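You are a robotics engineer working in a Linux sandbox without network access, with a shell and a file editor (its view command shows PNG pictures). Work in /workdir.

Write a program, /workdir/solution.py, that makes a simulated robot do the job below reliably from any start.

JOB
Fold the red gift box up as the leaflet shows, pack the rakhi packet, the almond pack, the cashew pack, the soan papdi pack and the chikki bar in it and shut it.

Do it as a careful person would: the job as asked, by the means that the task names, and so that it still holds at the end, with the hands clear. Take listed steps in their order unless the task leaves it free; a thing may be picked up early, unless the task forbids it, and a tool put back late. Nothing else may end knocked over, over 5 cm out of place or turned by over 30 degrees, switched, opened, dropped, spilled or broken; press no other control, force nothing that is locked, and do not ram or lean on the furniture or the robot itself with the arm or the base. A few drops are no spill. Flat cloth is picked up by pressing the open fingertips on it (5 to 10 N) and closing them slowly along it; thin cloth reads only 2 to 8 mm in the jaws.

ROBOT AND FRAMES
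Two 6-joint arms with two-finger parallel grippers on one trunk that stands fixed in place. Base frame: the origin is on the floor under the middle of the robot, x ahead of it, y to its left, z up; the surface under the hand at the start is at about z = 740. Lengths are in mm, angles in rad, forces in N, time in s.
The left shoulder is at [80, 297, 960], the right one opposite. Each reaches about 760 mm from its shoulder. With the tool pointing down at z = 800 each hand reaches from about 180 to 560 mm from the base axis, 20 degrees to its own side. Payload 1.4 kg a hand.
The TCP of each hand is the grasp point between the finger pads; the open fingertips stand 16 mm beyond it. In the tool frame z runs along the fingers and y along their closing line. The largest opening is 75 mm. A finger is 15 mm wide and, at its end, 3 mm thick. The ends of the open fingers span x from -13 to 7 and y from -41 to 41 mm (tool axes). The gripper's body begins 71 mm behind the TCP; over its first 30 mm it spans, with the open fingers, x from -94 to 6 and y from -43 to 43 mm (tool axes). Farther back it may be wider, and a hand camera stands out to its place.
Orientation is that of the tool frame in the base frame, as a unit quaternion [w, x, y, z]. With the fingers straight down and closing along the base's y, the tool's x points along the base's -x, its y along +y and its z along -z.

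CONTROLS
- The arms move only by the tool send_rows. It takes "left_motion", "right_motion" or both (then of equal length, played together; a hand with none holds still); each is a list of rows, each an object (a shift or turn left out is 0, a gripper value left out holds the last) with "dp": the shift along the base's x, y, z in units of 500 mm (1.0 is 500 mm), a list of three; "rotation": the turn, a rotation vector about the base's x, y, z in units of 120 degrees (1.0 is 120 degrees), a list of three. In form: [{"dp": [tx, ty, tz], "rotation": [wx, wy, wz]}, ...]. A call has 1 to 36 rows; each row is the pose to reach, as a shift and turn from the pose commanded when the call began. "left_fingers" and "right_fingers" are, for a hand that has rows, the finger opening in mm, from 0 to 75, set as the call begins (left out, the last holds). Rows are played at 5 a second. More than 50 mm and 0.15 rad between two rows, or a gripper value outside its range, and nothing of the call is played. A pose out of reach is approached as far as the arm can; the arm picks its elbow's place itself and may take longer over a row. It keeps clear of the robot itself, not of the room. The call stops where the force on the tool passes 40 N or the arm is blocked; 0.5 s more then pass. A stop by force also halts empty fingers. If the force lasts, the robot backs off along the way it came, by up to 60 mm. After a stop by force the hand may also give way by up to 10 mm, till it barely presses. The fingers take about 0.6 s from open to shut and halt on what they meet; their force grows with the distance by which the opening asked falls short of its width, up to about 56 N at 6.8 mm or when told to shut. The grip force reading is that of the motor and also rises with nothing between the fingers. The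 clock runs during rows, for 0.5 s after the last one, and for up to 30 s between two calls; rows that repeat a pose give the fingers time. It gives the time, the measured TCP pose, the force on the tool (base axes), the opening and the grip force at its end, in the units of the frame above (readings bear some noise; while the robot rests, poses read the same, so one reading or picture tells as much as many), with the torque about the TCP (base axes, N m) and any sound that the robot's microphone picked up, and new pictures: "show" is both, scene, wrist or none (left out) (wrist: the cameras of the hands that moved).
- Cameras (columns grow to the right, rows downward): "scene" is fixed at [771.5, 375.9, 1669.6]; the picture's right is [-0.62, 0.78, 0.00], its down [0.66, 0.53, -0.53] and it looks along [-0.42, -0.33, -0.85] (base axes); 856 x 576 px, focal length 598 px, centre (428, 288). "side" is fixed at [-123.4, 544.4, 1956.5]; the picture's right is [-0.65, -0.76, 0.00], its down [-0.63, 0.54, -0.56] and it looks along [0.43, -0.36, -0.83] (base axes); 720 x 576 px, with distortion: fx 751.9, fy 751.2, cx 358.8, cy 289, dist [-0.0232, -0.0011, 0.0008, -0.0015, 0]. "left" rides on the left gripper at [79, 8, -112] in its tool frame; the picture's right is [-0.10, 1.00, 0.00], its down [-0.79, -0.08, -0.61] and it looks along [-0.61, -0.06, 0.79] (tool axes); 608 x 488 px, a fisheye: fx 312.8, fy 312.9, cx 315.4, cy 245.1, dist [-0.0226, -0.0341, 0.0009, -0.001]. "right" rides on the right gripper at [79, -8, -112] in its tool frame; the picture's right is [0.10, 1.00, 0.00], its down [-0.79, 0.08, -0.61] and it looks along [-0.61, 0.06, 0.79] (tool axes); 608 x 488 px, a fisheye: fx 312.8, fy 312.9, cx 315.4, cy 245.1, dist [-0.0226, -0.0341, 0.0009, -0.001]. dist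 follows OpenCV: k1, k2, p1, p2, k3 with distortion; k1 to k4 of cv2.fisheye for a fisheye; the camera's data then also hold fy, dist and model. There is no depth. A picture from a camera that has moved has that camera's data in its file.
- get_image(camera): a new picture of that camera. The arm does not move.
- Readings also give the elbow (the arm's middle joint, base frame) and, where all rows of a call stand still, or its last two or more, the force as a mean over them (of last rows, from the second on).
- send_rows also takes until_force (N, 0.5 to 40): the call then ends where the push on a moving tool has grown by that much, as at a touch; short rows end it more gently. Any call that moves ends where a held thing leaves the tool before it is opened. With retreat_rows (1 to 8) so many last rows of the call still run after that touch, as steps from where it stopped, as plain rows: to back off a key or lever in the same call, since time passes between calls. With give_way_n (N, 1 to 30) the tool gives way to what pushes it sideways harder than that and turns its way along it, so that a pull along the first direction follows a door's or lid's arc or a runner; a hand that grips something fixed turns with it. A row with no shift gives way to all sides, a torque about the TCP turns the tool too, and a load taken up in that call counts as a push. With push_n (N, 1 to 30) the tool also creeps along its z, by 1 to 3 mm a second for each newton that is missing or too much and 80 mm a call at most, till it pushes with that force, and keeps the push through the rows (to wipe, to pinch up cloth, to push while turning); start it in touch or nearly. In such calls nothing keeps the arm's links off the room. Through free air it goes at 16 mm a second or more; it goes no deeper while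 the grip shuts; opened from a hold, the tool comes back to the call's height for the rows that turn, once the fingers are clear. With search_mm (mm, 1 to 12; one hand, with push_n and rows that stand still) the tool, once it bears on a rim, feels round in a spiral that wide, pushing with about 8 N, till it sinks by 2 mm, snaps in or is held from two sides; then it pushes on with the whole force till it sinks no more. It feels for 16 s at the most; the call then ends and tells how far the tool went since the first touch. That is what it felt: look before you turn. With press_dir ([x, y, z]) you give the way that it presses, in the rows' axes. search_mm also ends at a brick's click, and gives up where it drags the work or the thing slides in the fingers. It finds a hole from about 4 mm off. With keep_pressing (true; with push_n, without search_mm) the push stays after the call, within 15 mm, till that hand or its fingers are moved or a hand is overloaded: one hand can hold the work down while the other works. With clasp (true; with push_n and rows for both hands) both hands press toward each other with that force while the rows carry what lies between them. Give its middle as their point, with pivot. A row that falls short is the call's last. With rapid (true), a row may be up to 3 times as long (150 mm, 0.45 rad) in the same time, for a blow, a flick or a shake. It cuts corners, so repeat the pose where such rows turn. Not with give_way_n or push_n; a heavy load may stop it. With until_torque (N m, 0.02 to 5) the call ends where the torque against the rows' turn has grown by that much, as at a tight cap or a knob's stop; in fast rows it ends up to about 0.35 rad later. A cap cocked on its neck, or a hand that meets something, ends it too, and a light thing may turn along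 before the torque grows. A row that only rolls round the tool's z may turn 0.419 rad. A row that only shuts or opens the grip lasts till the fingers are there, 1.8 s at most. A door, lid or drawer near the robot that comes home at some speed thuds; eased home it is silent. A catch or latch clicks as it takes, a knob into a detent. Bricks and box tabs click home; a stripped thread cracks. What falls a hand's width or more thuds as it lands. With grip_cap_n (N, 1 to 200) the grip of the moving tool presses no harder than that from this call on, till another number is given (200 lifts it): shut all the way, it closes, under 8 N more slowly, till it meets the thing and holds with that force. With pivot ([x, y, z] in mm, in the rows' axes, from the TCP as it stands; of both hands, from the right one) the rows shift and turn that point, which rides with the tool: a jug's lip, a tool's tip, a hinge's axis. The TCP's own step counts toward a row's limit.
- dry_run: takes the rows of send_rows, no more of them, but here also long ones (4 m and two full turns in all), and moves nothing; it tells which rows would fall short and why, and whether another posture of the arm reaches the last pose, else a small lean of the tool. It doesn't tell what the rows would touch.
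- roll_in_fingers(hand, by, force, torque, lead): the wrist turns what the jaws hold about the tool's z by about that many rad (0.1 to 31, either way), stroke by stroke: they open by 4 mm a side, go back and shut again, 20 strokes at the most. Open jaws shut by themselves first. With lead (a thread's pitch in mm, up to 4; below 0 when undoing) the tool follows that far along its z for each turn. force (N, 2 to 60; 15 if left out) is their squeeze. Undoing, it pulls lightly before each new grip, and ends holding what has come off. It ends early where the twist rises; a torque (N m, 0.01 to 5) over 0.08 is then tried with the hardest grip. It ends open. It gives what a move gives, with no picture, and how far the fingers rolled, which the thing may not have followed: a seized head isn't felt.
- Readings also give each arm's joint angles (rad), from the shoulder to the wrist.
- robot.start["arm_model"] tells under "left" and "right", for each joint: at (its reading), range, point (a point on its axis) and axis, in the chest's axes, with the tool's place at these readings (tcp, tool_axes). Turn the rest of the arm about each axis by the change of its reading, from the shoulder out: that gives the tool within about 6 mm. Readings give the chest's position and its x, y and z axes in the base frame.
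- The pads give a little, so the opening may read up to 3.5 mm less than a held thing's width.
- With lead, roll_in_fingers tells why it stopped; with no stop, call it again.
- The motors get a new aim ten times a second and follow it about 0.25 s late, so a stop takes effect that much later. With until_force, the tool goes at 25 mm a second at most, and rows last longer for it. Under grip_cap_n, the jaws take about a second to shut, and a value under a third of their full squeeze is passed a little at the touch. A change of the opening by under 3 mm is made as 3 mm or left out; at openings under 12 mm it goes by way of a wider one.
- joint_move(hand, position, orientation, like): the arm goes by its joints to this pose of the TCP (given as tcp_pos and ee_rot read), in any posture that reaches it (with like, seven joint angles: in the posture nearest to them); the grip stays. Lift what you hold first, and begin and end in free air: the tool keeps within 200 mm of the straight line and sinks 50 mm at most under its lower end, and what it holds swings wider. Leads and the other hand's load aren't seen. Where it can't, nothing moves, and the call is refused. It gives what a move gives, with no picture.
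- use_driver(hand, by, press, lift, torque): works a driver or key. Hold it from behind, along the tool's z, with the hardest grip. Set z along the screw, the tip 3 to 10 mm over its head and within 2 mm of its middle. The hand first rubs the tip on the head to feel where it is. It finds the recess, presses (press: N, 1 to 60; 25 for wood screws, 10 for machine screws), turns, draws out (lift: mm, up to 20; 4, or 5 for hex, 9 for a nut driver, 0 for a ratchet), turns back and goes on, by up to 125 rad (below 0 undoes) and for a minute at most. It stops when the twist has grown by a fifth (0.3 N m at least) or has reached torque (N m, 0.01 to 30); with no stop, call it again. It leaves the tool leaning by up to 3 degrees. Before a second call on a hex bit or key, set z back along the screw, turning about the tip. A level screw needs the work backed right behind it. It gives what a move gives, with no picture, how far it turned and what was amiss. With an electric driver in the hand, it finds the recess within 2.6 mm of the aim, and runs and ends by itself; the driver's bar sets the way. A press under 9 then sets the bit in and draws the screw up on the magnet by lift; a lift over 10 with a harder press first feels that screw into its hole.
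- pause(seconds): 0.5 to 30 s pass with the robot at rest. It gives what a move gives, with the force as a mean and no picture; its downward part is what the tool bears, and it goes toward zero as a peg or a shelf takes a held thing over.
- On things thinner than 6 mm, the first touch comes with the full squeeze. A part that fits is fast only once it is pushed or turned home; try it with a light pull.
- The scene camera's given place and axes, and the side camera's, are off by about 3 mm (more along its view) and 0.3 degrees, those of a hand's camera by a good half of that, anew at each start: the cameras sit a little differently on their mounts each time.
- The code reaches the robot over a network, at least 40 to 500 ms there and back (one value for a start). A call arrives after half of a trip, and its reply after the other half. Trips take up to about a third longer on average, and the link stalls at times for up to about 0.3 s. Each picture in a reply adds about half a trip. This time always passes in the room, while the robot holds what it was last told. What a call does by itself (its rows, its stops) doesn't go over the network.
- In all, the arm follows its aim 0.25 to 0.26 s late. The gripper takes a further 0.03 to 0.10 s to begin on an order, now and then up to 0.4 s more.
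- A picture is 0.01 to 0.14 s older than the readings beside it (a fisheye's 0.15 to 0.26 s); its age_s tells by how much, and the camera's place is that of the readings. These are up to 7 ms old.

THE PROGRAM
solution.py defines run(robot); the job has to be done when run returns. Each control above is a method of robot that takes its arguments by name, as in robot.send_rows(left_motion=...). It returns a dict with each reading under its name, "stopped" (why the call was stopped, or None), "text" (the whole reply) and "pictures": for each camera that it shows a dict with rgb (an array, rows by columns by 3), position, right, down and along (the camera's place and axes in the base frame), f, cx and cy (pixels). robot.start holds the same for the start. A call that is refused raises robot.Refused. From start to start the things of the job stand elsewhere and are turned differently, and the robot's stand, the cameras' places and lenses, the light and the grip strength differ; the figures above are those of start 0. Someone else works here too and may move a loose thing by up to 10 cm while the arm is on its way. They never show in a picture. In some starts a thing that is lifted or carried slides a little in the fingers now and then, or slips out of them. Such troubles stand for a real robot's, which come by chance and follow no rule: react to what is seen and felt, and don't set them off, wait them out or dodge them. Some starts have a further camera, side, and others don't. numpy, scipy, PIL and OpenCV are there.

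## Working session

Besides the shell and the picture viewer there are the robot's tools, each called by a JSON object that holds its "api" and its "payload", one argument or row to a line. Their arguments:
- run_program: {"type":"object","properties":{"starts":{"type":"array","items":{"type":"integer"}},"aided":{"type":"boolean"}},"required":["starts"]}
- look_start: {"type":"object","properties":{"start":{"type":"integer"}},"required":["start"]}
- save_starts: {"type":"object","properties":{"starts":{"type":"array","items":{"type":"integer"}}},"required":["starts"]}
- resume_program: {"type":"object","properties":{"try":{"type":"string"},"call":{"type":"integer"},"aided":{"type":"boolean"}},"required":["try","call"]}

Start 0 reads:
time_s: 0.0
left_tcp_pos: [305.0, 250.0, 979.6]
left_ee_rot: [0.002, 0.0, 1.0, -0.003]
left_contact_force: [0.3, -0.9, 0.3]
left_ft_torque: [0.01, 0.0, 0.0]
left_gripper_width: 74.9
left_finger_force: 0.1
left_joint angles: [0.168, 0.077, 0.0, 1.747, 1.314, 1.564, 0.168]
left_elbow: [99.0, 293.0, 1222.9]
right_tcp_pos: [272.9, -20.4, 952.0]
right_ee_rot: [0.003, -0.002, 1.0, -0.001]
right_contact_force: [-0.1, -0.7, -0.4]
right_ft_torque: [-0.04, 0.05, 0.02]
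right_gripper_width: 74.9
right_finger_force: 0.1
right_joint angles: [0.831, 0.415, 0.0, 1.429, 1.293, 1.576, 0.827]
right_elbow: [146.1, -205.9, 1201.0]
chest position: [-0.1, -0.1, 960.0]
chest axes: [[1.0, 0.0004, 0.0], [-0.0004, 1.0, 0.0], [0.0, 0.0, 1.0]]
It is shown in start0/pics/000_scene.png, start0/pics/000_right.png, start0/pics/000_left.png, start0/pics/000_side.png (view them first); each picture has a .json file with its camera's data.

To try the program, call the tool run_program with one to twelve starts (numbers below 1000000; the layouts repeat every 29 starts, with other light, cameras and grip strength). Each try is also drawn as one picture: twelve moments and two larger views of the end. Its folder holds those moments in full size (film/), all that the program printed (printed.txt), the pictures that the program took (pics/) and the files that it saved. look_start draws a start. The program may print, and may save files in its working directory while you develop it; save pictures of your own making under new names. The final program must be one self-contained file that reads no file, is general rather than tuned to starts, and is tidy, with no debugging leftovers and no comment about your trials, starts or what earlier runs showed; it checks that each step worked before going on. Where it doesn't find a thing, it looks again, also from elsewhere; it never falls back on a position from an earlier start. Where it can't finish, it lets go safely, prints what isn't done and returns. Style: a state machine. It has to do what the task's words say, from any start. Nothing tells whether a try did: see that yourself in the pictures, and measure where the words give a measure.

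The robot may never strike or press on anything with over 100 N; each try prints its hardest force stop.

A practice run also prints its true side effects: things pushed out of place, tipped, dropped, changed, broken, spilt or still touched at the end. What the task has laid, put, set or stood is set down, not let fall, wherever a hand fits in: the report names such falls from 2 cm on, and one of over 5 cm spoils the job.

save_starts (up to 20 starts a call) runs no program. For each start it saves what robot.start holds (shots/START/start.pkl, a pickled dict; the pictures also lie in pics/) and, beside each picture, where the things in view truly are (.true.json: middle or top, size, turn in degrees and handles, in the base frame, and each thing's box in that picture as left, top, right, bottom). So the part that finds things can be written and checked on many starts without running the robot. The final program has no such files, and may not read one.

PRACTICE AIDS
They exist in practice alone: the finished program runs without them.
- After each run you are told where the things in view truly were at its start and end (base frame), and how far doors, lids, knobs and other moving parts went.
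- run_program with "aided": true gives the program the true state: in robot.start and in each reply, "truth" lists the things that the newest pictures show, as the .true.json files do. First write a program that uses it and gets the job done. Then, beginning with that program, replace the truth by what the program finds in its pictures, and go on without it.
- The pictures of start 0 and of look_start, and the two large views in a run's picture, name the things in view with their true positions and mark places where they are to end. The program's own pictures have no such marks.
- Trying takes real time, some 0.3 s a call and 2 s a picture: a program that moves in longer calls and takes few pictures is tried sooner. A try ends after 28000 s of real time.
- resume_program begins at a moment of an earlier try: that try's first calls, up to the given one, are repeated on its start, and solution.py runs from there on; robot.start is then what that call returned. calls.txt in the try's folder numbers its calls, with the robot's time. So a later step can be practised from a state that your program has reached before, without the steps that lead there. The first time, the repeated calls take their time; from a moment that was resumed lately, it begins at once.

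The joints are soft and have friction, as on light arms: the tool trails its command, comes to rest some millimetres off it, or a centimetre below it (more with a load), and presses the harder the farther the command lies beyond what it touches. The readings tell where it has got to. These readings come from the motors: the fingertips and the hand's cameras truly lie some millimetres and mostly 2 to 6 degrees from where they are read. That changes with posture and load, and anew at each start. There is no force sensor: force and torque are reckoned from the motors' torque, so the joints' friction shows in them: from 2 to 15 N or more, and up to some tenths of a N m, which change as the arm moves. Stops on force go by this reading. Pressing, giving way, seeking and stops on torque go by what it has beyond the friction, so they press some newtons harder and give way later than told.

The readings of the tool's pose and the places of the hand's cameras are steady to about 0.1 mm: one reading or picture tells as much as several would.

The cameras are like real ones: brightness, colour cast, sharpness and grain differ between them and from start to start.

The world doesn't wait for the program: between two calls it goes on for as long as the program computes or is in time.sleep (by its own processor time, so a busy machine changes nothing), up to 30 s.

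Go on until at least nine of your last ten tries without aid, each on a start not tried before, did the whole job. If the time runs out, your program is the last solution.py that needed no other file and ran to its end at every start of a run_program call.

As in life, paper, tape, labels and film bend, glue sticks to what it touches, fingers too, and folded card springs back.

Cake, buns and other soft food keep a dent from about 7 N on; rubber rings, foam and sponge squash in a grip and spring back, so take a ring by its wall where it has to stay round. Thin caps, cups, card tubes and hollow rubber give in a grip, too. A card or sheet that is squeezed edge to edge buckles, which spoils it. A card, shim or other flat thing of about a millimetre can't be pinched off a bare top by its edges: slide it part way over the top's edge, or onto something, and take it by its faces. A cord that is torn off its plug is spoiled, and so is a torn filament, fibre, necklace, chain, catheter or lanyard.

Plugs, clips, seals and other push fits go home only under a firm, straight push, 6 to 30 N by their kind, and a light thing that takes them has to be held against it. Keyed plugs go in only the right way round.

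```bash
cd /workdir; ls -laR . | head -60; nproc; free -g; python3 -V; pip list 2>/dev/null | head -80
```

```text
.:
total 16
drwxr-xr-x  4 agent agent 4096 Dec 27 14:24 .
drwxr-xr-x 22 root  root  4096 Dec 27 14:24 ..
drwxr-xr-x  2 agent agent 4096 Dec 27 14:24 pics
drwxr-xr-x  3 agent agent 4096 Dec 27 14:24 start0

./pics:
total 8
drwxr-xr-x 2 agent agent 4096 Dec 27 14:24 .
drwxr-xr-x 4 agent agent 4096 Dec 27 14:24 ..

./start0:
total 12
drwxr-xr-x 3 agent agent 4096 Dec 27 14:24 .
drwxr-xr-x 4 agent agent 4096 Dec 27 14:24 ..
drwxr-xr-x 2 agent agent 4096 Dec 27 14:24 pics

./start0/pics:
total 2124
drwxr-xr-x 2 agent agent   4096 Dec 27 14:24 .
drwxr-xr-x 3 agent agent   4096 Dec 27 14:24 ..
-rw-r--r-- 1 agent agent    275 Jan  1  1970 000_left.json
-rw-r--r-- 1 agent agent 410534 Jan  1  1970 000_left.png
-rw-r--r-- 1 agent agent    273 Jan  1  1970 000_right.json
-rw-r--r-- 1 agent agent 387244 Jan  1  1970 000_right.png
-rw-r--r-- 1 agent agent    196 Jan  1  1970 000_scene.json
-rw-r--r-- 1 agent agent 771011 Jan  1  1970 000_scene.png
-rw-r--r-- 1 agent agent    277 Jan  1  1970 000_side.json
-rw-r--r-- 1 agent agent 573438 Jan  1  1970 000_side.png
2
               total        used        free      shared  buff/cache   available
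Mem:               3           0           3           0           0           3
Swap:              0           0           0
Python 3.13.15
```

View /workdir/start0/pics/000_scene.png

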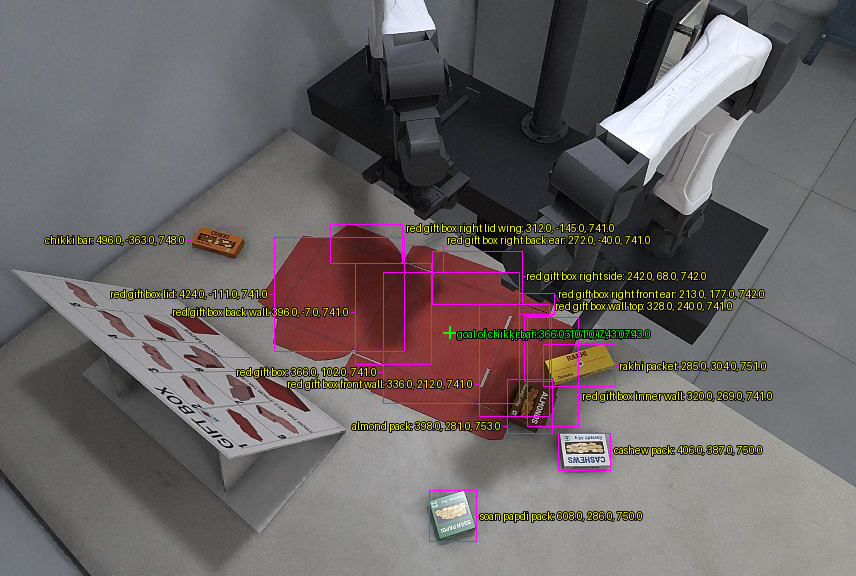

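View /workdir/start0/pics/000_right.png

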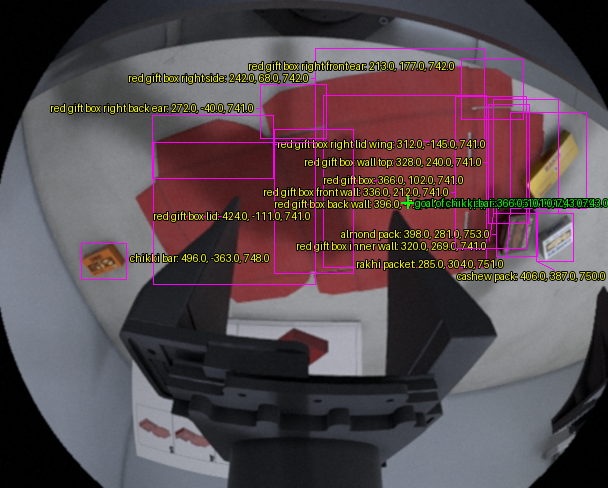

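View /workdir/start0/pics/000_left.png

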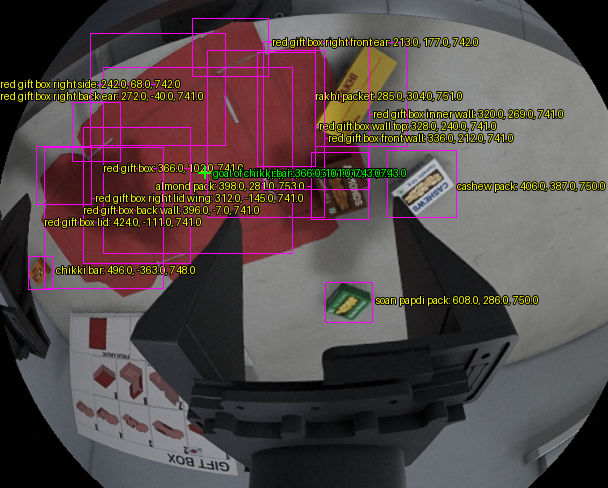

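View /workdir/start0/pics/000_side.png

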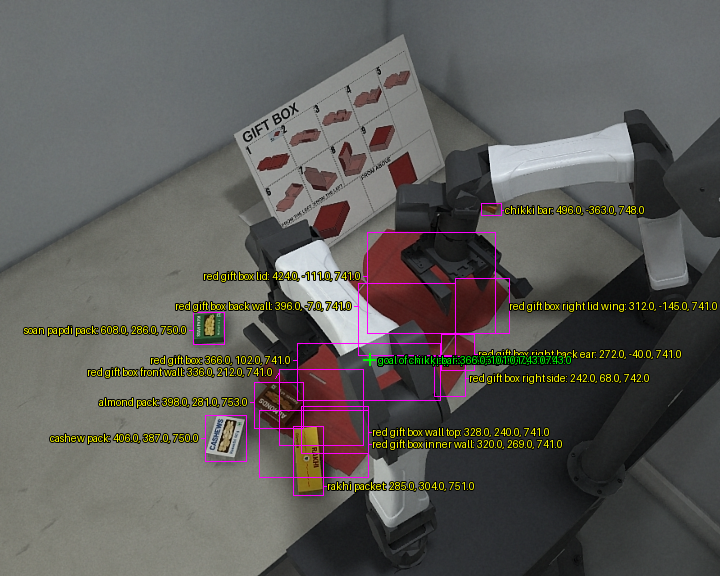

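{"api": "save_starts", "payload": {
  "starts": [0,1,2,3,4,5,6,7,8,9,10,11,12,13,14,15,16,17,18,19]
}}

```text
shots/0: start.pkl, pics/000_scene.true.json, pics/000_right.true.json, pics/000_left.true.json, pics/000_side.true.json
shots/1: start.pkl, pics/000_scene.true.json, pics/000_right.true.json, pics/000_left.true.json, pics/000_side.true.json
shots/2: start.pkl, pics/000_scene.true.json, pics/000_right.true.json, pics/000_left.true.json, pics/000_side.true.json
shots/3: start.pkl, pics/000_scene.true.json, pics/000_right.true.json, pics/000_left.true.json, pics/000_side.true.json
shots/4: start.pkl, pics/000_scene.true.json, pics/000_right.true.json, pics/000_left.true.json, pics/000_side.true.json
shots/5: start.pkl, pics/000_scene.true.json, pics/000_right.true.json, pics/000_left.true.json, pics/000_side.true.json
shots/6: start.pkl, pics/000_scene.true.json, pics/000_right.true.json, pics/000_left.true.json, pics/000_side.true.json
shots/7: start.pkl, pics/000_scene.true.json, pics/000_right.true.json, pics/000_left.true.json, pics/000_side.true.json
shots/8: start.pkl, pics/000_scene.true.json, pics/000_right.true.json, pics/000_left.true.json, pics/000_side.true.json
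shots/9: start.pkl, pics/000_scene.true.json, pics/000_right.true.json, pics/000_left.true.json, pics/000_side.true.json
shots/10: start.pkl, pics/000_scene.true.json, pics/000_right.true.json, pics/000_left.true.json, pics/000_side.true.json
shots/11: start.pkl, pics/000_scene.true.json, pics/000_right.true.json, pics/000_left.true.json, pics/000_side.true.json
shots/12: start.pkl, pics/000_scene.true.json, pics/000_right.true.json, pics/000_left.true.json, pics/000_side.true.json
shots/13: start.pkl, pics/000_scene.true.json, pics/000_right.true.json, pics/000_left.true.json, pics/000_side.true.json
shots/14: start.pkl, pics/000_scene.true.json, pics/000_right.true.json, pics/000_left.true.json, pics/000_side.true.json
shots/15: start.pkl, pics/000_scene.true.json, pics/000_right.true.json, pics/000_left.true.json, pics/000_side.true.json
shots/16: start.pkl, pics/000_scene.true.json, pics/000_right.true.json, pics/000_left.true.json, pics/000_side.true.json
shots/17: start.pkl, pics/000_scene.true.json, pics/000_right.true.json, pics/000_left.true.json, pics/000_side.true.json
shots/18: start.pkl, pics/000_scene.true.json, pics/000_right.true.json, pics/000_left.true.json, pics/000_side.true.json
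shots/19: start.pkl, pics/000_scene.true.json, pics/000_right.true.json, pics/000_left.true.json, pics/000_side.true.json
```

{"api": "save_starts", "payload": {
  "starts": [20,21,22,23,24,25,26,27,28]
}}

```text
shots/20: start.pkl, pics/000_scene.true.json, pics/000_right.true.json, pics/000_left.true.json, pics/000_side.true.json
shots/21: start.pkl, pics/000_scene.true.json, pics/000_right.true.json, pics/000_left.true.json, pics/000_side.true.json
shots/22: start.pkl, pics/000_scene.true.json, pics/000_right.true.json, pics/000_left.true.json, pics/000_side.true.json
shots/23: start.pkl, pics/000_scene.true.json, pics/000_right.true.json, pics/000_left.true.json, pics/000_side.true.json
shots/24: start.pkl, pics/000_scene.true.json, pics/000_right.true.json, pics/000_left.true.json, pics/000_side.true.json
shots/25: start.pkl, pics/000_scene.true.json, pics/000_right.true.json, pics/000_left.true.json, pics/000_side.true.json
shots/26: start.pkl, pics/000_scene.true.json, pics/000_right.true.json, pics/000_left.true.json, pics/000_side.true.json
shots/27: start.pkl, pics/000_scene.true.json, pics/000_right.true.json, pics/000_left.true.json, pics/000_side.true.json
shots/28: start.pkl, pics/000_scene.true.json, pics/000_right.true.json, pics/000_left.true.json, pics/000_side.true.json
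```

```bash
cd /workdir; ls shots/0/pics; python3 - <<'E'
import pickle,json
s=pickle.load(open('shots/0/start.pkl','rb'))
for k,v in s.items():
    if k=='pictures':
        for c,p in v.items(): print(c,{a:(b if a!='rgb' else b.shape) for a,b in p.items()})
    else: print(k,v)
for c in ['scene']:
    t=json.load(open(f'shots/0/pics/000_{c}.true.json'))
    print(type(t))
    for x in (t if isinstance(t,list) else t.items()): print(x)
E
```

```text
000_left.json
000_left.png
000_left.true.json
000_right.json
000_right.png
000_right.true.json
000_scene.json
000_scene.png
000_scene.true.json
000_side.json
000_side.png
000_side.true.json
stopped None
text time_s: 0.0
left_tcp_pos: [305.0, 250.0, 979.6]
left_ee_rot: [0.002, 0.0, 1.0, -0.003]
left_contact_force: [0.3, -0.9, 0.3]
left_ft_torque: [0.01, 0.0, 0.0]
left_gripper_width: 74.9
left_finger_force: 0.1
left_joint angles: [0.168, 0.077, 0.0, 1.747, 1.314, 1.564, 0.168]
left_elbow: [99.0, 293.0, 1222.9]
right_tcp_pos: [272.9, -20.4, 952.0]
right_ee_rot: [0.003, -0.002, 1.0, -0.001]
right_contact_force: [-0.1, -0.7, -0.4]
right_ft_torque: [-0.04, 0.05, 0.02]
right_gripper_width: 74.9
right_finger_force: 0.1
right_joint angles: [0.831, 0.415, 0.0, 1.429, 1.293, 1.576, 0.827]
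right_elbow: [146.1, -205.9, 1201.0]
chest position: [-0.1, -0.1, 960.0]
chest axes: [[1.0, 0.0004, 0.0], [-0.0004, 1.0, 0.0], [0.0, 0.0, 1.0]]
time_s 0.0
left_tcp_pos [305.0, 250.0, 979.6]
left_ee_rot [0.002, 0.0, 1.0, -0.003]
left_contact_force [0.3, -0.9, 0.3]
left_ft_torque [0.01, 0.0, 0.0]
left_gripper_width 74.9
left_finger_force 0.1
left_joint angles [0.168, 0.077, 0.0, 1.747, 1.314, 1.564, 0.168]
left_elbow [99.0, 293.0, 1222.9]
right_tcp_pos [272.9, -20.4, 952.0]
right_ee_rot [0.003, -0.002, 1.0, -0.001]
right_contact_force [-0.1, -0.7, -0.4]
right_ft_torque [-0.04, 0.05, 0.02]
right_gripper_width 74.9
right_finger_force 0.1
right_joint angles [0.831, 0.415, 0.0, 1.429, 1.293, 1.576, 0.827]
right_elbow [146.1, -205.9, 1201.0]
chest position [-0.1, -0.1, 960.0]
chest axes [[1.0, 0.0004, 0.0], [-0.0004, 1.0, 0.0], [0.0, 0.0, 1.0]]
scene {'position': array([ 771.5,  375.9, 1669.6]), 'right': array([-0.6223,  0.7828,  0.    ]), 'down': array([ 0.6633,  0.5273, -0.5311]), 'along': array([-0.4157, -0.3305, -0.8473]), 'f': 598.4, 'cx': 428.0, 'cy': 288.0, 'age_s': 0.041, 'rgb': (576, 856, 3)}
right {'position': array([ 193.1,  -28.9, 1064.3]), 'right': array([-0.0996,  0.995 , -0.0023]), 'down': array([0.7839, 0.0799, 0.6158]), 'along': array([ 0.6129,  0.0595, -0.7879]), 'f': 312.8, 'cx': 315.4, 'cy': 245.1, 'fy': 312.9, 'dist': array([-0.0226, -0.0341,  0.0009, -0.001 ]), 'model': 'fisheye', 'age_s': 0.187, 'rgb': (488, 608, 3)}
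left {'position': array([ 225.6,  259.8, 1091.6]), 'right': array([ 0.0982,  0.9952, -0.0075]), 'down': array([ 0.7857, -0.0728,  0.6142]), 'along': array([ 0.6106, -0.0662, -0.7891]), 'f': 312.8, 'cx': 315.4, 'cy': 245.1, 'fy': 312.9, 'dist': array([-0.0226, -0.0341,  0.0009, -0.001 ]), 'model': 'fisheye', 'age_s': 0.213, 'rgb': (488, 608, 3)}
side {'position': array([-123.4,  544.4, 1956.5]), 'right': array([-0.6473, -0.7622,  0.    ]), 'down': array([-0.6324,  0.5371, -0.5582]), 'along': array([ 0.4255, -0.3614, -0.8297]), 'f': 751.9, 'cx': 358.8, 'cy': 289.0, 'fy': 751.2, 'dist': array([-0.0232, -0.0011,  0.0008, -0.0015,  0.    ]), 'model': 'radial', 'age_s': 0.04, 'rgb': (576, 720, 3)}
arm_model {'left': {'at': [0.1679, 0.07627, 0.0, 1.74725, 1.31388, 1.56399, 0.1672], 'range': [[-2.58309, 3.01942], [-1.53589, 2.05949], [0.0, 0.0], [0.03491, 3.05433], [-1.53589, 1.53589], [0.03491, 3.10669], [-2.05949, 2.05949]], 'point': [[60.0, 300.0, -40.9], [79.7, 296.6, 0.0], [79.7, 296.6, 0.0], [99.5, 293.3, 263.2], [348.2, 251.1, 260.1], [387.5, 244.5, 186.2], [348.6, 250.8, 150.8]], 'axis': [[0.0, 0.0, -1.0], [0.1672, 0.9859, 0.0], [0.0, 0.0, 0.0], [0.1672, 0.9859, 0.0], [0.1672, 0.9859, 0.0], [0.9859, -0.1672, 0.0042], [-0.003, 0.0074, 1.0]], 'slides': [False, False, False, False, False, False, False], 'tcp': [305.0, 249.9, 19.6], 'tool_axes': [[-1.0, 0.0008, -0.003], [0.0008, 1.0, -0.0074], [0.003, -0.0074, -1.0]]}, 'right': {'at': [0.8299, 0.41609, 0.0, 1.42995, 1.29259, 1.57586, 0.82764], 'range': [[-2.58309, 3.01942], [-1.53589, 2.05949], [0.0, 0.0], [0.03491, 3.05433], [-1.53589, 1.53589], [0.03491, 3.10669], [-2.05949, 2.05949]], 'point': [[60.0, -300.0, -40.9], [73.5, -285.2, 0.0], [73.5, -285.2, 0.0], [145.5, -206.5, 241.5], [315.7, -20.5, 232.6], [342.5, 8.8, 158.7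], [316.0, -20.4, 123.3]], 'axis': [[0.0, 0.0, 1.0], [-0.7379, 0.6749, 0.0], [0.0, 0.0, 0.0], [-0.7379, 0.6749, 0.0], [-0.7379, 0.6749, 0.0], [-0.6749, -0.7379, -0.003], [0.0058, -0.0012, -1.0]], 'slides': [False, False, False, False, False, False, False], 'tcp': [272.8, -20.6, -7.9], 'tool_axes': [[-1.0, -0.0023, -0.0058], [-0.0023, 1.0, -0.0012], [0.0058, -0.0012, -1.0]]}}
<class 'dict'>
('time_s', 0.0)
('things', [{'name': 'red gift box', 'centre': [366.0, 102.0, 741.0], 'size': [203.0, 173.0, 3.0], 'yaw': -165.0, 'tilt': 0, 'foot_top_z': [740.0, 743.0], 'box': [383, 272, 519, 403]}, {'name': 'rakhi packet', 'centre': [285.0, 304.0, 751.0], 'size': [110.0, 40.0, 17.0], 'yaw': 147.0, 'tilt': 2, 'foot_top_z': [740.0, 761.0], 'box': [543, 344, 615, 386]}, {'name': 'red gift box inside', 'top': [366.0, 101.0, 743.0], 'size': [176.0, 136.0], 'yaw': -165.0}, {'name': 'almond pack', 'centre': [398.0, 281.0, 753.0], 'size': [70.0, 50.0, 20.0], 'yaw': 14.0, 'tilt': 0, 'foot_top_z': [743.0, 763.0], 'box': [507, 379, 552, 433]}, {'name': 'cashew pack', 'centre': [406.0, 387.0, 750.0], 'size': [70.0, 50.0, 20.0], 'yaw': -50.0, 'tilt': 0, 'foot_top_z': [740.0, 760.0], 'box': [558, 433, 610, 470]}, {'name': 'soan papdi pack', 'centre': [608.0, 286.0, 750.0], 'size': [55.0, 55.0, 20.0], 'yaw': -35.0, 'tilt': 0, 'foot_top_z': [740.0, 760.0], 'box': [429, 490, 476, 541]}, {'name': 'chikki bar', 'centre': [496.0, -363.0, 748.0], 'size': [90.0, 40.0, 17.0], 'yaw': 111.0, 'tilt': 0, 'foot_top_z': [740.0, 757.0], 'box': [191, 227, 245, 259]}, {'name': 'red gift box right back ear', 'centre': [272.0, -40.0, 741.0], 'handles': [[282.0, -61.0, 741.0]], 'moves': 'turns', 'axis': [-0.96, -0.26, 0.0], 'pivot': [264.0, -12.0, 741.0], 'now': 0.0, 'shut_open': [90.0, 0.0], 'box': [404, 245, 443, 272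]}, {'name': 'red gift box right side', 'centre': [242.0, 68.0, 742.0], 'moves': 'turns', 'axis': [-0.26, 0.96, 0.0], 'pivot': [268.0, 76.0, 741.0], 'now': -0.0, 'shut_open': [90.0, 0.0], 'box': [432, 251, 522, 304]}, {'name': 'red gift box inner wall', 'centre': [320.0, 269.0, 741.0], 'handles': [[315.0, 286.0, 741.0]], 'moves': 'turns', 'axis': [0.96, 0.26, 0.0], 'pivot': [327.0, 244.0, 741.0], 'now': 0.0, 'shut_open': [90.0, 0.0], 'box': [527, 317, 578, 426]}, {'name': 'red gift box wall top', 'centre': [328.0, 240.0, 741.0], 'moves': 'turns', 'axis': [0.96, 0.26, 0.0], 'pivot': [329.0, 237.0, 741.0], 'now': 0.0, 'shut_open': [90.0, 0.0], 'box': [524, 316, 551, 381]}, {'name': 'red gift box front wall', 'centre': [336.0, 212.0, 741.0], 'moves': 'turns', 'axis': [0.96, 0.26, 0.0], 'pivot': [343.0, 186.0, 742.0], 'now': -0.0, 'shut_open': [90.0, 0.0], 'box': [479, 304, 549, 416]}, {'name': 'red gift box back wall', 'centre': [396.0, -7.0, 741.0], 'moves': 'turns', 'axis': [-0.96, -0.26, 0.0], 'pivot': [389.0, 19.0, 741.0], 'now': -0.0, 'shut_open': [90.0, 0.0], 'box': [355, 263, 431, 364]}, {'name': 'red gift box right lid wing', 'centre': [312.0, -145.0, 741.0], 'handles': [[299.0, -162.0, 741.0]], 'moves': 'turns', 'axis': [-0.26, 0.96, 0.0], 'pivot': [331.0, -137.0, 741.0], 'now': 0.0, 'shut_open': [90.0, 0.0], 'box': [330, 224, 402, 263]}, {'name': 'red gift box right front ear', 'centre': [213.0, 177.0, 742.0], 'handles': [[211.0, 200.0, 742.0]], 'moves': 'turns', 'axis': [0.96, 0.26, 0.0], 'pivot': [220.0, 149.0, 742.0], 'now': -0.0, 'shut_open': [90.0, 0.0], 'box': [519, 293, 554, 314]}, {'name': 'red gift box lid', 'centre': [424.0, -111.0, 741.0], 'moves': 'turns', 'axis': [-0.96, -0.26, 0.0], 'pivot': [403.0, -32.0, 741.0], 'now': 0.0, 'shut_open': [90.0, 0.0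], 'box': [274, 237, 404, 351]}])
```

```bash
cd /workdir; python3 - <<'E'
import pickle,json, numpy as np, cv2
from PIL import Image
for s in range(29):
    d=pickle.load(open(f'shots/{s}/start.pkl','rb'))
    th={}
    for c in d['pictures']:
        t=json.load(open(f'shots/{s}/pics/000_{c}.true.json'))
        for x in t['things']: th[x['name']]=x
    print(s, list(d['pictures']), d['left_tcp_pos'], d['right_tcp_pos'], d['chest position'], d['pictures']['scene']['position'], d['pictures']['scene']['f'])
    for n in ['red gift box','red gift box inside','rakhi packet','almond pack','cashew pack','soan papdi pack','chikki bar']:
        x=th.get(n)
        if x: print('   ',n,x.get('centre',x.get('top')),x['size'],x['yaw'],x.get('tilt'))
    print('    others', [n for n in th if 'gift' not in n and n not in ['rakhi packet','almond pack','cashew pack','soan papdi pack','chikki bar']])
ims=[]
for s in range(29):
    d=pickle.load(open(f'shots/{s}/start.pkl','rb'))
    im=d['pictures']['scene']['rgb'].copy()
    cv2.putText(im,str(s),(10,40),0,1.3,(255,255,0),3)
    ims.append(cv2.resize(im,(642,432),interpolation=cv2.INTER_AREA))
ims+= [np.zeros_like(ims[0])]*7
for k in range(4):
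    g=np.vstack([np.hstack(ims[k*9+r*3:k*9+r*3+3]) for r in range(3)])
    Image.fromarray(g).save(f'/tmp/g{k}.png')
E
```

```text
0 ['scene', 'right', 'left', 'side'] [305.0, 250.0, 979.6] [272.9, -20.4, 952.0] [-0.1, -0.1, 960.0] [ 771.5  375.9 1669.6] 598.4
    red gift box [366.0, 102.0, 741.0] [203.0, 173.0, 3.0] -165.0 0
    red gift box inside [366.0, 101.0, 743.0] [176.0, 136.0] -165.0 None
    rakhi packet [285.0, 304.0, 751.0] [110.0, 40.0, 17.0] 147.0 2
    almond pack [398.0, 281.0, 753.0] [70.0, 50.0, 20.0] 14.0 0
    cashew pack [406.0, 387.0, 750.0] [70.0, 50.0, 20.0] -50.0 0
    soan papdi pack [608.0, 286.0, 750.0] [55.0, 55.0, 20.0] -35.0 0
    chikki bar [496.0, -363.0, 748.0] [90.0, 40.0, 17.0] 111.0 0
    others []
1 ['scene', 'right', 'left', 'side'] [378.1, 275.0, 952.3] [264.2, -72.2, 1015.2] [0.0, 0.1, 960.1] [ 289.5 1432.2 1765.9] 791.3
    red gift box [479.0, 5.0, 741.0] [203.0, 173.0, 3.0] 179.0 0
    red gift box inside [479.0, 3.0, 743.0] [176.0, 136.0] 179.0 None
    rakhi packet [337.0, 292.0, 748.0] [110.0, 40.0, 17.0] -92.0 0
    almond pack [432.0, 383.0, 750.0] [70.0, 50.0, 20.0] 160.0 0
    cashew pack [711.0, 218.0, 750.0] [70.0, 50.0, 20.0] -159.0 0
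    soan papdi pack [525.0, 281.0, 750.0] [55.0, 55.0, 20.0] -178.0 0
    chikki bar [322.0, -445.0, 748.0] [90.0, 40.0, 17.0] -1.0 0
    others []
2 ['scene', 'right', 'left', 'side'] [294.8, 301.9, 951.4] [273.8, -10.2, 951.9] [0.1, -0.3, 960.1] [ 322.1 1208.9 1566.7] 791.3
    red gift box [480.0, 141.0, 741.0] [203.0, 173.0, 3.0] 149.0 0
    red gift box inside [480.0, 140.0, 743.0] [176.0, 136.0] 149.0 None
    rakhi packet [525.0, 489.0, 748.0] [110.0, 40.0, 17.0] -24.0 0
    almond pack [557.0, 329.0, 753.0] [70.0, 50.0, 20.0] 178.0 4
    cashew pack [378.0, 386.0, 750.0] [70.0, 50.0, 20.0] -137.0 0
    soan papdi pack [689.0, 343.0, 750.0] [55.0, 55.0, 20.0] 165.0 0
    chikki bar [562.0, -331.0, 748.0] [90.0, 40.0, 17.0] -140.0 0
    others []
3 ['scene', 'right', 'left', 'side'] [282.1, 275.0, 984.7] [271.0, -40.4, 952.1] [-0.0, -0.1, 959.9] [ 737.7  527.4 1636.3] 518.9
    red gift box [471.0, 51.0, 741.0] [203.0, 173.0, 3.0] -168.0 0
    red gift box inside [471.0, 49.0, 743.0] [176.0, 136.0] -168.0 None
    rakhi packet [327.0, 381.0, 748.0] [110.0, 40.0, 17.0] 61.0 0
    almond pack [468.0, 396.0, 750.0] [70.0, 50.0, 20.0] 22.0 0
    cashew pack [441.0, 301.0, 750.0] [70.0, 50.0, 20.0] -155.0 0
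    soan papdi pack [593.0, 425.0, 750.0] [55.0, 55.0, 20.0] 56.0 0
    chikki bar [511.0, -354.0, 748.0] [90.0, 40.0, 17.0] 160.0 0
    others []
4 ['scene', 'right', 'left', 'side'] [247.9, 593.8, 953.8] [272.1, -9.8, 952.1] [-0.1, 0.0, 960.0] [ 251.2  782.4 1625.8] 615.8
    red gift box [511.0, 121.0, 741.0] [203.0, 173.0, 3.0] -166.0 0
    red gift box inside [512.0, 120.0, 743.0] [176.0, 136.0] -166.0 None
    rakhi packet [768.0, 241.0, 748.0] [110.0, 40.0, 17.0] -104.0 0
    almond pack [418.0, 408.0, 750.0] [70.0, 50.0, 20.0] -21.0 0
    cashew pack [494.0, 289.0, 753.0] [70.0, 50.0, 20.0] -11.0 0
    soan papdi pack [623.0, 465.0, 750.0] [55.0, 55.0, 20.0] -134.0 0
    chikki bar [558.0, -393.0, 748.0] [90.0, 40.0, 17.0] -139.0 0
    others []
5 ['scene', 'right', 'left', 'side'] [343.6, 328.8, 951.8] [311.1, -370.1, 948.6] [-0.1, -0.1, 960.2] [ 921.2 -182.1 1614.5] 610.3
    red gift box [414.0, 66.0, 741.0] [203.0, 173.0, 3.0] -165.0 0
    red gift box inside [414.0, 65.0, 743.0] [176.0, 136.0] -165.0 None
    rakhi packet [273.0, 323.0, 748.0] [110.0, 40.0, 17.0] 95.0 0
    almond pack [575.0, 325.0, 750.0] [70.0, 50.0, 20.0] -105.0 0
    cashew pack [341.0, 450.0, 750.0] [70.0, 50.0, 20.0] -84.0 0
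    soan papdi pack [472.0, 391.0, 750.0] [55.0, 55.0, 20.0] -17.0 0
    chikki bar [453.0, -343.0, 748.0] [90.0, 40.0, 17.0] 175.0 0
    others []
6 ['scene', 'right', 'left', 'side'] [325.8, 223.2, 947.7] [270.7, -37.0, 951.8] [0.1, 0.0, 960.0] [ 916.8  956.  1767.1] 791.3
    red gift box [408.0, 64.0, 741.0] [203.0, 173.0, 3.0] 173.0 0
    red gift box inside [408.0, 63.0, 743.0] [176.0, 136.0] 173.0 None
    rakhi packet [563.0, 271.0, 748.0] [110.0, 40.0, 17.0] -96.0 0
    almond pack [342.0, 358.0, 750.0] [70.0, 50.0, 20.0] 127.0 0
    cashew pack [659.0, 236.0, 750.0] [70.0, 50.0, 20.0] -14.0 0
    soan papdi pack [455.0, 421.0, 750.0] [55.0, 55.0, 20.0] 147.0 0
    chikki bar [420.0, -424.0, 748.0] [90.0, 40.0, 17.0] -81.0 0
    others []
7 ['scene', 'right', 'left', 'side'] [260.3, 296.7, 988.9] [272.6, 8.2, 953.6] [-0.1, -0.0, 960.1] [ 739.2  567.7 1604.5] 609.2
    red gift box [449.0, 114.0, 741.0] [203.0, 173.0, 3.0] -164.0 0
    red gift box inside [449.0, 112.0, 743.0] [176.0, 136.0] -164.0 None
    rakhi packet [364.0, 400.0, 748.0] [110.0, 40.0, 17.0] -158.0 0
    almond pack [496.0, 412.0, 750.0] [70.0, 50.0, 20.0] 179.0 0
    cashew pack [372.0, 296.0, 753.0] [70.0, 50.0, 20.0] -99.0 0
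    soan papdi pack [513.0, 321.0, 752.0] [55.0, 55.0, 20.0] 172.0 3
    chikki bar [339.0, -257.0, 748.0] [90.0, 40.0, 17.0] 132.0 0
    others []
8 ['scene', 'right', 'left', 'side'] [311.2, 123.2, 952.7] [308.9, -122.8, 952.2] [0.0, -0.1, 960.1] [ 778.5 -501.6 1662.7] 574.1
    red gift box [331.0, -85.0, 741.0] [203.0, 173.0, 3.0] -159.0 0
    red gift box inside [332.0, -86.0, 743.0] [176.0, 136.0] -159.0 None
    rakhi packet [543.0, 63.0, 748.0] [110.0, 40.0, 17.0] 50.0 0
    almond pack [413.0, 304.0, 750.0] [70.0, 50.0, 20.0] 106.0 0
    cashew pack [303.0, 227.0, 750.0] [70.0, 50.0, 20.0] -6.0 0
    soan papdi pack [412.0, 195.0, 750.0] [55.0, 55.0, 20.0] 126.0 0
    chikki bar [468.0, -501.0, 748.0] [90.0, 40.0, 17.0] 75.0 0
    others []
9 ['scene', 'right', 'left', 'side'] [290.2, 317.2, 953.1] [271.2, -21.3, 952.5] [-0.2, -0.2, 960.0] [ 312.5  763.6 1558.3] 526.9
    red gift box [505.0, 154.0, 741.0] [203.0, 173.0, 3.0] -175.0 0
    red gift box inside [505.0, 152.0, 743.0] [176.0, 136.0] -175.0 None
    rakhi packet [477.0, 357.0, 751.0] [110.0, 40.0, 17.0] -43.0 3
    almond pack [462.0, 487.0, 750.0] [70.0, 50.0, 20.0] 60.0 0
    cashew pack [766.0, 411.0, 750.0] [70.0, 50.0, 20.0] 24.0 0
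    soan papdi pack [655.0, 414.0, 750.0] [55.0, 55.0, 20.0] -145.0 0
    chikki bar [678.0, -257.0, 748.0] [90.0, 40.0, 17.0] 119.0 0
    others []
10 ['scene', 'right', 'left', 'side'] [279.8, 571.1, 953.9] [268.6, -52.7, 952.2] [0.0, 0.1, 960.0] [-1180.    890.   2177.3] 791.3
    red gift box [482.0, 2.0, 741.0] [203.0, 173.0, 3.0] 169.0 0
    red gift box inside [481.0, 0.0, 743.0] [176.0, 136.0] 169.0 None
    rakhi packet [415.0, 275.0, 748.0] [110.0, 40.0, 17.0] -87.0 0
    almond pack [443.0, 381.0, 750.0] [70.0, 50.0, 20.0] -19.0 0
    cashew pack [498.0, 270.0, 750.0] [70.0, 50.0, 20.0] 142.0 0
    soan papdi pack [628.0, 300.0, 750.0] [55.0, 55.0, 20.0] -95.0 0
    chikki bar [649.0, -441.0, 748.0] [90.0, 40.0, 17.0] -111.0 0
    others []
11 ['scene', 'right', 'left', 'side'] [228.6, 501.3, 992.2] [287.6, -419.9, 954.5] [-0.2, -0.0, 960.1] [ -16.9  405.4 1717.2] 505.4
    red gift box [498.0, 4.0, 742.0] [203.0, 173.0, 3.0] 142.0 0
    red gift box inside [497.0, 3.0, 743.0] [176.0, 136.0] 142.0 None
    rakhi packet [706.0, 250.0, 748.0] [110.0, 40.0, 17.0] 27.0 0
    almond pack [370.0, 219.0, 750.0] [70.0, 50.0, 20.0] -59.0 0
    cashew pack [473.0, 288.0, 750.0] [70.0, 50.0, 20.0] -145.0 0
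    soan papdi pack [461.0, 400.0, 750.0] [55.0, 55.0, 20.0] -166.0 0
    chikki bar [580.0, -465.0, 748.0] [90.0, 40.0, 17.0] 11.0 0
    others []
12 ['scene', 'right', 'left', 'side'] [304.3, 367.8, 977.4] [311.0, -367.3, 953.0] [0.0, 0.0, 960.0] [ 818.3  602.6 1573.2] 587.8
    red gift box [408.0, 62.0, 742.0] [203.0, 173.0, 3.0] -170.0 0
    red gift box inside [408.0, 61.0, 743.0] [176.0, 136.0] -170.0 None
    rakhi packet [321.0, 450.0, 748.0] [110.0, 40.0, 17.0] -17.0 0
    almond pack [437.0, 437.0, 750.0] [70.0, 50.0, 20.0] -163.0 0
    cashew pack [535.0, 453.0, 750.0] [70.0, 50.0, 20.0] -93.0 0
    soan papdi pack [339.0, 312.0, 750.0] [55.0, 55.0, 20.0] -61.0 0
    chikki bar [442.0, -360.0, 748.0] [90.0, 40.0, 17.0] -114.0 0
    others []
13 ['scene', 'right', 'left', 'side'] [207.5, 513.4, 971.9] [270.0, -32.4, 987.6] [0.0, -0.1, 960.1] [ 208.1  627.4 1674.4] 679.1
    red gift box [525.0, 55.0, 741.0] [203.0, 173.0, 3.0] 149.0 0
    red gift box inside [525.0, 53.0, 743.0] [176.0, 136.0] 149.0 None
    rakhi packet [400.0, 338.0, 748.0] [110.0, 40.0, 17.0] -105.0 0
    almond pack [651.0, 414.0, 750.0] [70.0, 50.0, 20.0] 43.0 0
    cashew pack [538.0, 356.0, 750.0] [70.0, 50.0, 20.0] -1.0 0
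    soan papdi pack [699.0, 310.0, 750.0] [55.0, 55.0, 20.0] 164.0 0
    chikki bar [586.0, -294.0, 748.0] [90.0, 40.0, 17.0] 106.0 0
    others []
14 ['scene', 'right', 'left', 'side'] [349.9, 181.4, 952.5] [259.8, -74.6, 1014.0] [-0.0, -0.3, 960.0] [ 862.1  438.5 1537.9] 752.7
    red gift box [339.0, -27.0, 741.0] [203.0, 173.0, 3.0] -179.0 0
    red gift box inside [339.0, -29.0, 743.0] [176.0, 136.0] -179.0 None
    rakhi packet [287.0, 364.0, 748.0] [110.0, 40.0, 17.0] -17.0 0
    almond pack [334.0, 242.0, 750.0] [70.0, 50.0, 20.0] -86.0 0
    cashew pack [478.0, 216.0, 750.0] [70.0, 50.0, 20.0] 12.0 0
    soan papdi pack [581.0, 120.0, 750.0] [55.0, 55.0, 20.0] 133.0 0
    chikki bar [481.0, -363.0, 748.0] [90.0, 40.0, 17.0] -125.0 0
    others []
15 ['scene', 'right', 'left', 'side'] [201.8, 515.2, 1008.3] [301.3, -392.9, 947.5] [0.1, 0.3, 960.0] [ -18.4  448.8 1742.6] 572.3
    red gift box [422.0, 10.0, 741.0] [203.0, 173.0, 3.0] 143.0 0
    red gift box inside [421.0, 9.0, 743.0] [176.0, 136.0] 143.0 None
    rakhi packet [431.0, 448.0, 748.0] [110.0, 40.0, 17.0] -167.0 0
    almond pack [316.0, 271.0, 750.0] [70.0, 50.0, 20.0] -165.0 0
    cashew pack [550.0, 387.0, 750.0] [70.0, 50.0, 20.0] 90.0 0
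    soan papdi pack [558.0, 271.0, 750.0] [55.0, 55.0, 20.0] 162.0 0
    chikki bar [394.0, -396.0, 748.0] [90.0, 40.0, 17.0] -143.0 0
    others []
16 ['scene', 'right', 'left', 'side'] [361.8, 348.1, 951.6] [272.8, -26.6, 952.7] [0.1, -0.1, 960.0] [-164.8 1049.  1652.6] 791.3
    red gift box [359.0, 44.0, 741.0] [203.0, 173.0, 3.0] 175.0 0
    red gift box inside [359.0, 42.0, 743.0] [176.0, 136.0] 175.0 None
    rakhi packet [380.0, 415.0, 748.0] [110.0, 40.0, 17.0] -87.0 0
    almond pack [274.0, 304.0, 750.0] [70.0, 50.0, 20.0] -147.0 0
    cashew pack [496.0, 343.0, 750.0] [70.0, 50.0, 20.0] 149.0 0
    soan papdi pack [593.0, 172.0, 750.0] [55.0, 55.0, 20.0] -5.0 0
    chikki bar [275.0, -394.0, 748.0] [90.0, 40.0, 17.0] 21.0 0
    others []
17 ['scene', 'right', 'left', 'side'] [271.5, 287.9, 951.1] [272.6, 13.9, 952.4] [-0.0, 0.0, 960.0] [ 842.  -298.6 1641.8] 706.9
    red gift box [428.0, 186.0, 742.0] [203.0, 173.0, 3.0] -160.0 0
    red gift box inside [428.0, 185.0, 743.0] [176.0, 136.0] -160.0 None
    rakhi packet [499.0, 490.0, 748.0] [110.0, 40.0, 17.0] 34.0 0
    almond pack [330.0, 349.0, 753.0] [70.0, 50.0, 20.0] 174.0 0
    cashew pack [604.0, 381.0, 750.0] [70.0, 50.0, 20.0] 168.0 0
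    soan papdi pack [320.0, 506.0, 750.0] [55.0, 55.0, 20.0] -42.0 0
    chikki bar [504.0, -246.0, 748.0] [90.0, 40.0, 17.0] 13.0 0
    others []
18 ['scene', 'right', 'left', 'side'] [325.9, 219.7, 982.8] [279.5, -439.0, 998.9] [-0.0, 0.0, 960.0] [ 791.1  590.1 1601.5] 549.9
    red gift box [460.0, -51.0, 741.0] [203.0, 173.0, 3.0] -169.0 0
    red gift box inside [461.0, -53.0, 743.0] [176.0, 136.0] -169.0 None
    rakhi packet [398.0, 199.0, 748.0] [110.0, 40.0, 17.0] -179.0 0
    almond pack [379.0, 289.0, 750.0] [70.0, 50.0, 20.0] -143.0 0
    cashew pack [535.0, 354.0, 750.0] [70.0, 50.0, 20.0] 107.0 0
    soan papdi pack [624.0, 193.0, 750.0] [55.0, 55.0, 20.0] -156.0 0
    chikki bar [324.0, -489.0, 748.0] [90.0, 40.0, 17.0] -173.0 0
    others []
19 ['scene', 'right', 'left', 'side'] [375.7, 231.8, 951.5] [266.2, -54.8, 952.9] [-0.0, 0.0, 960.0] [  79.  -347.6 1664.6] 610.5
    red gift box [517.0, 60.0, 741.0] [203.0, 173.0, 3.0] 160.0 0
    red gift box inside [517.0, 58.0, 743.0] [176.0, 136.0] 160.0 None
    rakhi packet [730.0, 375.0, 748.0] [110.0, 40.0, 17.0] 24.0 0
    almond pack [374.0, 275.0, 750.0] [70.0, 50.0, 20.0] -126.0 0
    cashew pack [547.0, 347.0, 750.0] [70.0, 50.0, 20.0] 30.0 0
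    soan papdi pack [751.0, 206.0, 750.0] [55.0, 55.0, 20.0] 4.0 0
    chikki bar [399.0, -331.0, 748.0] [90.0, 40.0, 17.0] -157.0 0
    others []
20 ['scene', 'right', 'left', 'side'] [262.2, 467.1, 1024.7] [352.0, -176.9, 956.8] [-0.1, 0.0, 960.0] [ 921.5  636.9 1515.8] 706.2
    red gift box [445.0, -209.0, 742.0] [203.0, 173.0, 3.0] 20.0 0
    red gift box inside [445.0, -208.0, 743.0] [176.0, 136.0] 20.0 None
    rakhi packet [378.0, 416.0, 748.0] [110.0, 40.0, 17.0] -30.0 0
    almond pack [406.0, 214.0, 750.0] [70.0, 50.0, 20.0] 129.0 0
    cashew pack [561.0, 291.0, 750.0] [70.0, 50.0, 20.0] -29.0 0
    soan papdi pack [531.0, 171.0, 750.0] [55.0, 55.0, 20.0] -18.0 0
    chikki bar [344.0, -427.0, 748.0] [90.0, 40.0, 17.0] -56.0 0
    others []
21 ['scene', 'right', 'left', 'side'] [312.8, 242.8, 978.9] [323.9, -82.9, 952.3] [0.1, -0.1, 960.0] [ 844.4  437.4 1580.8] 616.0
    red gift box [347.0, -49.0, 741.0] [203.0, 173.0, 3.0] 173.0 0
    red gift box inside [347.0, -50.0, 743.0] [176.0, 136.0] 173.0 None
    rakhi packet [373.0, 384.0, 748.0] [110.0, 40.0, 17.0] 27.0 0
    almond pack [588.0, 258.0, 750.0] [70.0, 50.0, 20.0] -111.0 0
    cashew pack [270.0, 233.0, 750.0] [70.0, 50.0, 20.0] 106.0 0
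    soan papdi pack [461.0, 223.0, 750.0] [55.0, 55.0, 20.0] -150.0 0
    chikki bar [455.0, -449.0, 748.0] [90.0, 40.0, 17.0] 18.0 0
    others []
22 ['scene', 'right', 'left', 'side'] [201.2, 618.0, 951.9] [313.7, -358.0, 949.2] [0.0, 0.2, 959.9] [ 221.8  808.8 1608. ] 565.5
    red gift box [378.0, 106.0, 741.0] [203.0, 173.0, 3.0] -165.0 0
    red gift box inside [378.0, 104.0, 743.0] [176.0, 136.0] -165.0 None
    rakhi packet [441.0, 490.0, 748.0] [110.0, 40.0, 17.0] 19.0 0
    almond pack [252.0, 369.0, 750.0] [70.0, 50.0, 20.0] -133.0 0
    cashew pack [385.0, 390.0, 750.0] [70.0, 50.0, 20.0] -83.0 0
    soan papdi pack [562.0, 386.0, 750.0] [55.0, 55.0, 20.0] -124.0 0
    chikki bar [537.0, -324.0, 748.0] [90.0, 40.0, 17.0] 92.0 0
    others []
23 ['scene', 'right', 'left', 'side'] [277.7, 280.5, 984.5] [271.7, -16.4, 957.5] [0.0, 0.1, 960.0] [ 951.8  227.8 1693.3] 630.1
    red gift box [495.0, 80.0, 742.0] [203.0, 173.0, 3.0] 180.0 0
    red gift box inside [495.0, 78.0, 743.0] [176.0, 136.0] 180.0 None
    rakhi packet [351.0, 308.0, 748.0] [110.0, 40.0, 17.0] -65.0 0
    almond pack [399.0, 468.0, 750.0] [70.0, 50.0, 20.0] -134.0 0
    cashew pack [568.0, 379.0, 750.0] [70.0, 50.0, 20.0] -59.0 0
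    soan papdi pack [674.0, 282.0, 750.0] [55.0, 55.0, 20.0] 59.0 0
    chikki bar [410.0, -372.0, 748.0] [90.0, 40.0, 17.0] 13.0 0
    others []
24 ['scene', 'right', 'left', 'side'] [327.8, 269.7, 951.8] [305.5, -383.3, 951.2] [-0.1, 0.0, 960.1] [ 805.3  678.6 1412.8] 644.8
    red gift box [433.0, 74.0, 741.0] [203.0, 173.0, 3.0] 158.0 0
    red gift box inside [432.0, 72.0, 743.0] [176.0, 136.0] 158.0 None
    rakhi packet [306.0, 361.0, 748.0] [110.0, 40.0, 17.0] -164.0 0
    almond pack [264.0, 252.0, 750.0] [70.0, 50.0, 20.0] 179.0 0
    cashew pack [446.0, 347.0, 750.0] [70.0, 50.0, 20.0] 102.0 0
    soan papdi pack [566.0, 356.0, 750.0] [55.0, 55.0, 20.0] -72.0 0
    chikki bar [476.0, -314.0, 748.0] [90.0, 40.0, 17.0] -109.0 0
    others []
25 ['scene', 'right', 'left', 'side'] [259.1, 469.3, 980.0] [355.1, -171.4, 952.0] [0.0, 0.1, 959.9] [ 618.9  817.7 1415.8] 774.4
    red gift box [495.0, -93.0, 741.0] [203.0, 173.0, 3.0] 166.0 0
    red gift box inside [495.0, -94.0, 743.0] [176.0, 136.0] 166.0 None
    rakhi packet [459.0, 185.0, 748.0] [110.0, 40.0, 17.0] 9.0 0
    almond pack [574.0, 237.0, 750.0] [70.0, 50.0, 20.0] -61.0 0
    cashew pack [666.0, 167.0, 750.0] [70.0, 50.0, 20.0] -101.0 0
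    soan papdi pack [329.0, 216.0, 750.0] [55.0, 55.0, 20.0] -28.0 0
    chikki bar [425.0, -522.0, 748.0] [90.0, 40.0, 17.0] 150.0 0
    others []
26 ['scene', 'right', 'left', 'side'] [370.3, 350.3, 951.6] [271.2, -37.6, 986.5] [-0.0, -0.1, 959.9] [-173.8 1869.9 2118. ] 791.3
    red gift box [345.0, 7.0, 741.0] [203.0, 173.0, 3.0] -169.0 0
    red gift box inside [345.0, 5.0, 743.0] [176.0, 136.0] -169.0 None
    rakhi packet [527.0, 368.0, 748.0] [110.0, 40.0, 17.0] -16.0 0
    almond pack [264.0, 294.0, 750.0] [70.0, 50.0, 20.0] 148.0 0
    cashew pack [305.0, 451.0, 750.0] [70.0, 50.0, 20.0] 177.0 0
    soan papdi pack [548.0, 259.0, 750.0] [55.0, 55.0, 20.0] -24.0 0
    chikki bar [422.0, -420.0, 748.0] [90.0, 40.0, 17.0] -165.0 0
    others []
27 ['scene', 'right', 'left', 'side'] [322.0, 381.0, 956.5] [313.4, -356.5, 953.5] [-0.0, -0.1, 960.1] [ 451.8  951.7 1388.5] 621.2
    red gift box [435.0, 98.0, 742.0] [203.0, 173.0, 3.0] -173.0 0
    red gift box inside [435.0, 97.0, 743.0] [176.0, 136.0] -173.0 None
    rakhi packet [480.0, 473.0, 748.0] [110.0, 40.0, 17.0] -150.0 0
    almond pack [461.0, 369.0, 750.0] [70.0, 50.0, 20.0] 174.0 0
    cashew pack [319.0, 450.0, 750.0] [70.0, 50.0, 20.0] 122.0 0
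    soan papdi pack [635.0, 433.0, 750.0] [55.0, 55.0, 20.0] 66.0 0
    chikki bar [432.0, -311.0, 748.0] [90.0, 40.0, 17.0] -4.0 0
    others []
28 ['scene', 'right', 'left', 'side'] [293.4, 265.5, 1010.9] [271.6, 13.1, 953.0] [-0.0, 0.2, 959.8] [ 877.8  474.9 1621.4] 621.8
    red gift box [363.0, 148.0, 741.0] [203.0, 173.0, 3.0] 176.0 0
    red gift box inside [363.0, 146.0, 743.0] [176.0, 136.0] 176.0 None
    rakhi packet [281.0, 432.0, 748.0] [110.0, 40.0, 17.0] 142.0 0
    almond pack [634.0, 272.0, 750.0] [70.0, 50.0, 20.0] 137.0 0
    cashew pack [533.0, 406.0, 750.0] [70.0, 50.0, 20.0] 97.0 0
    soan papdi pack [452.0, 291.0, 753.0] [55.0, 55.0, 20.0] 103.0 0
    chikki bar [373.0, -384.0, 748.0] [90.0, 40.0, 17.0] 42.0 0
    others []
```

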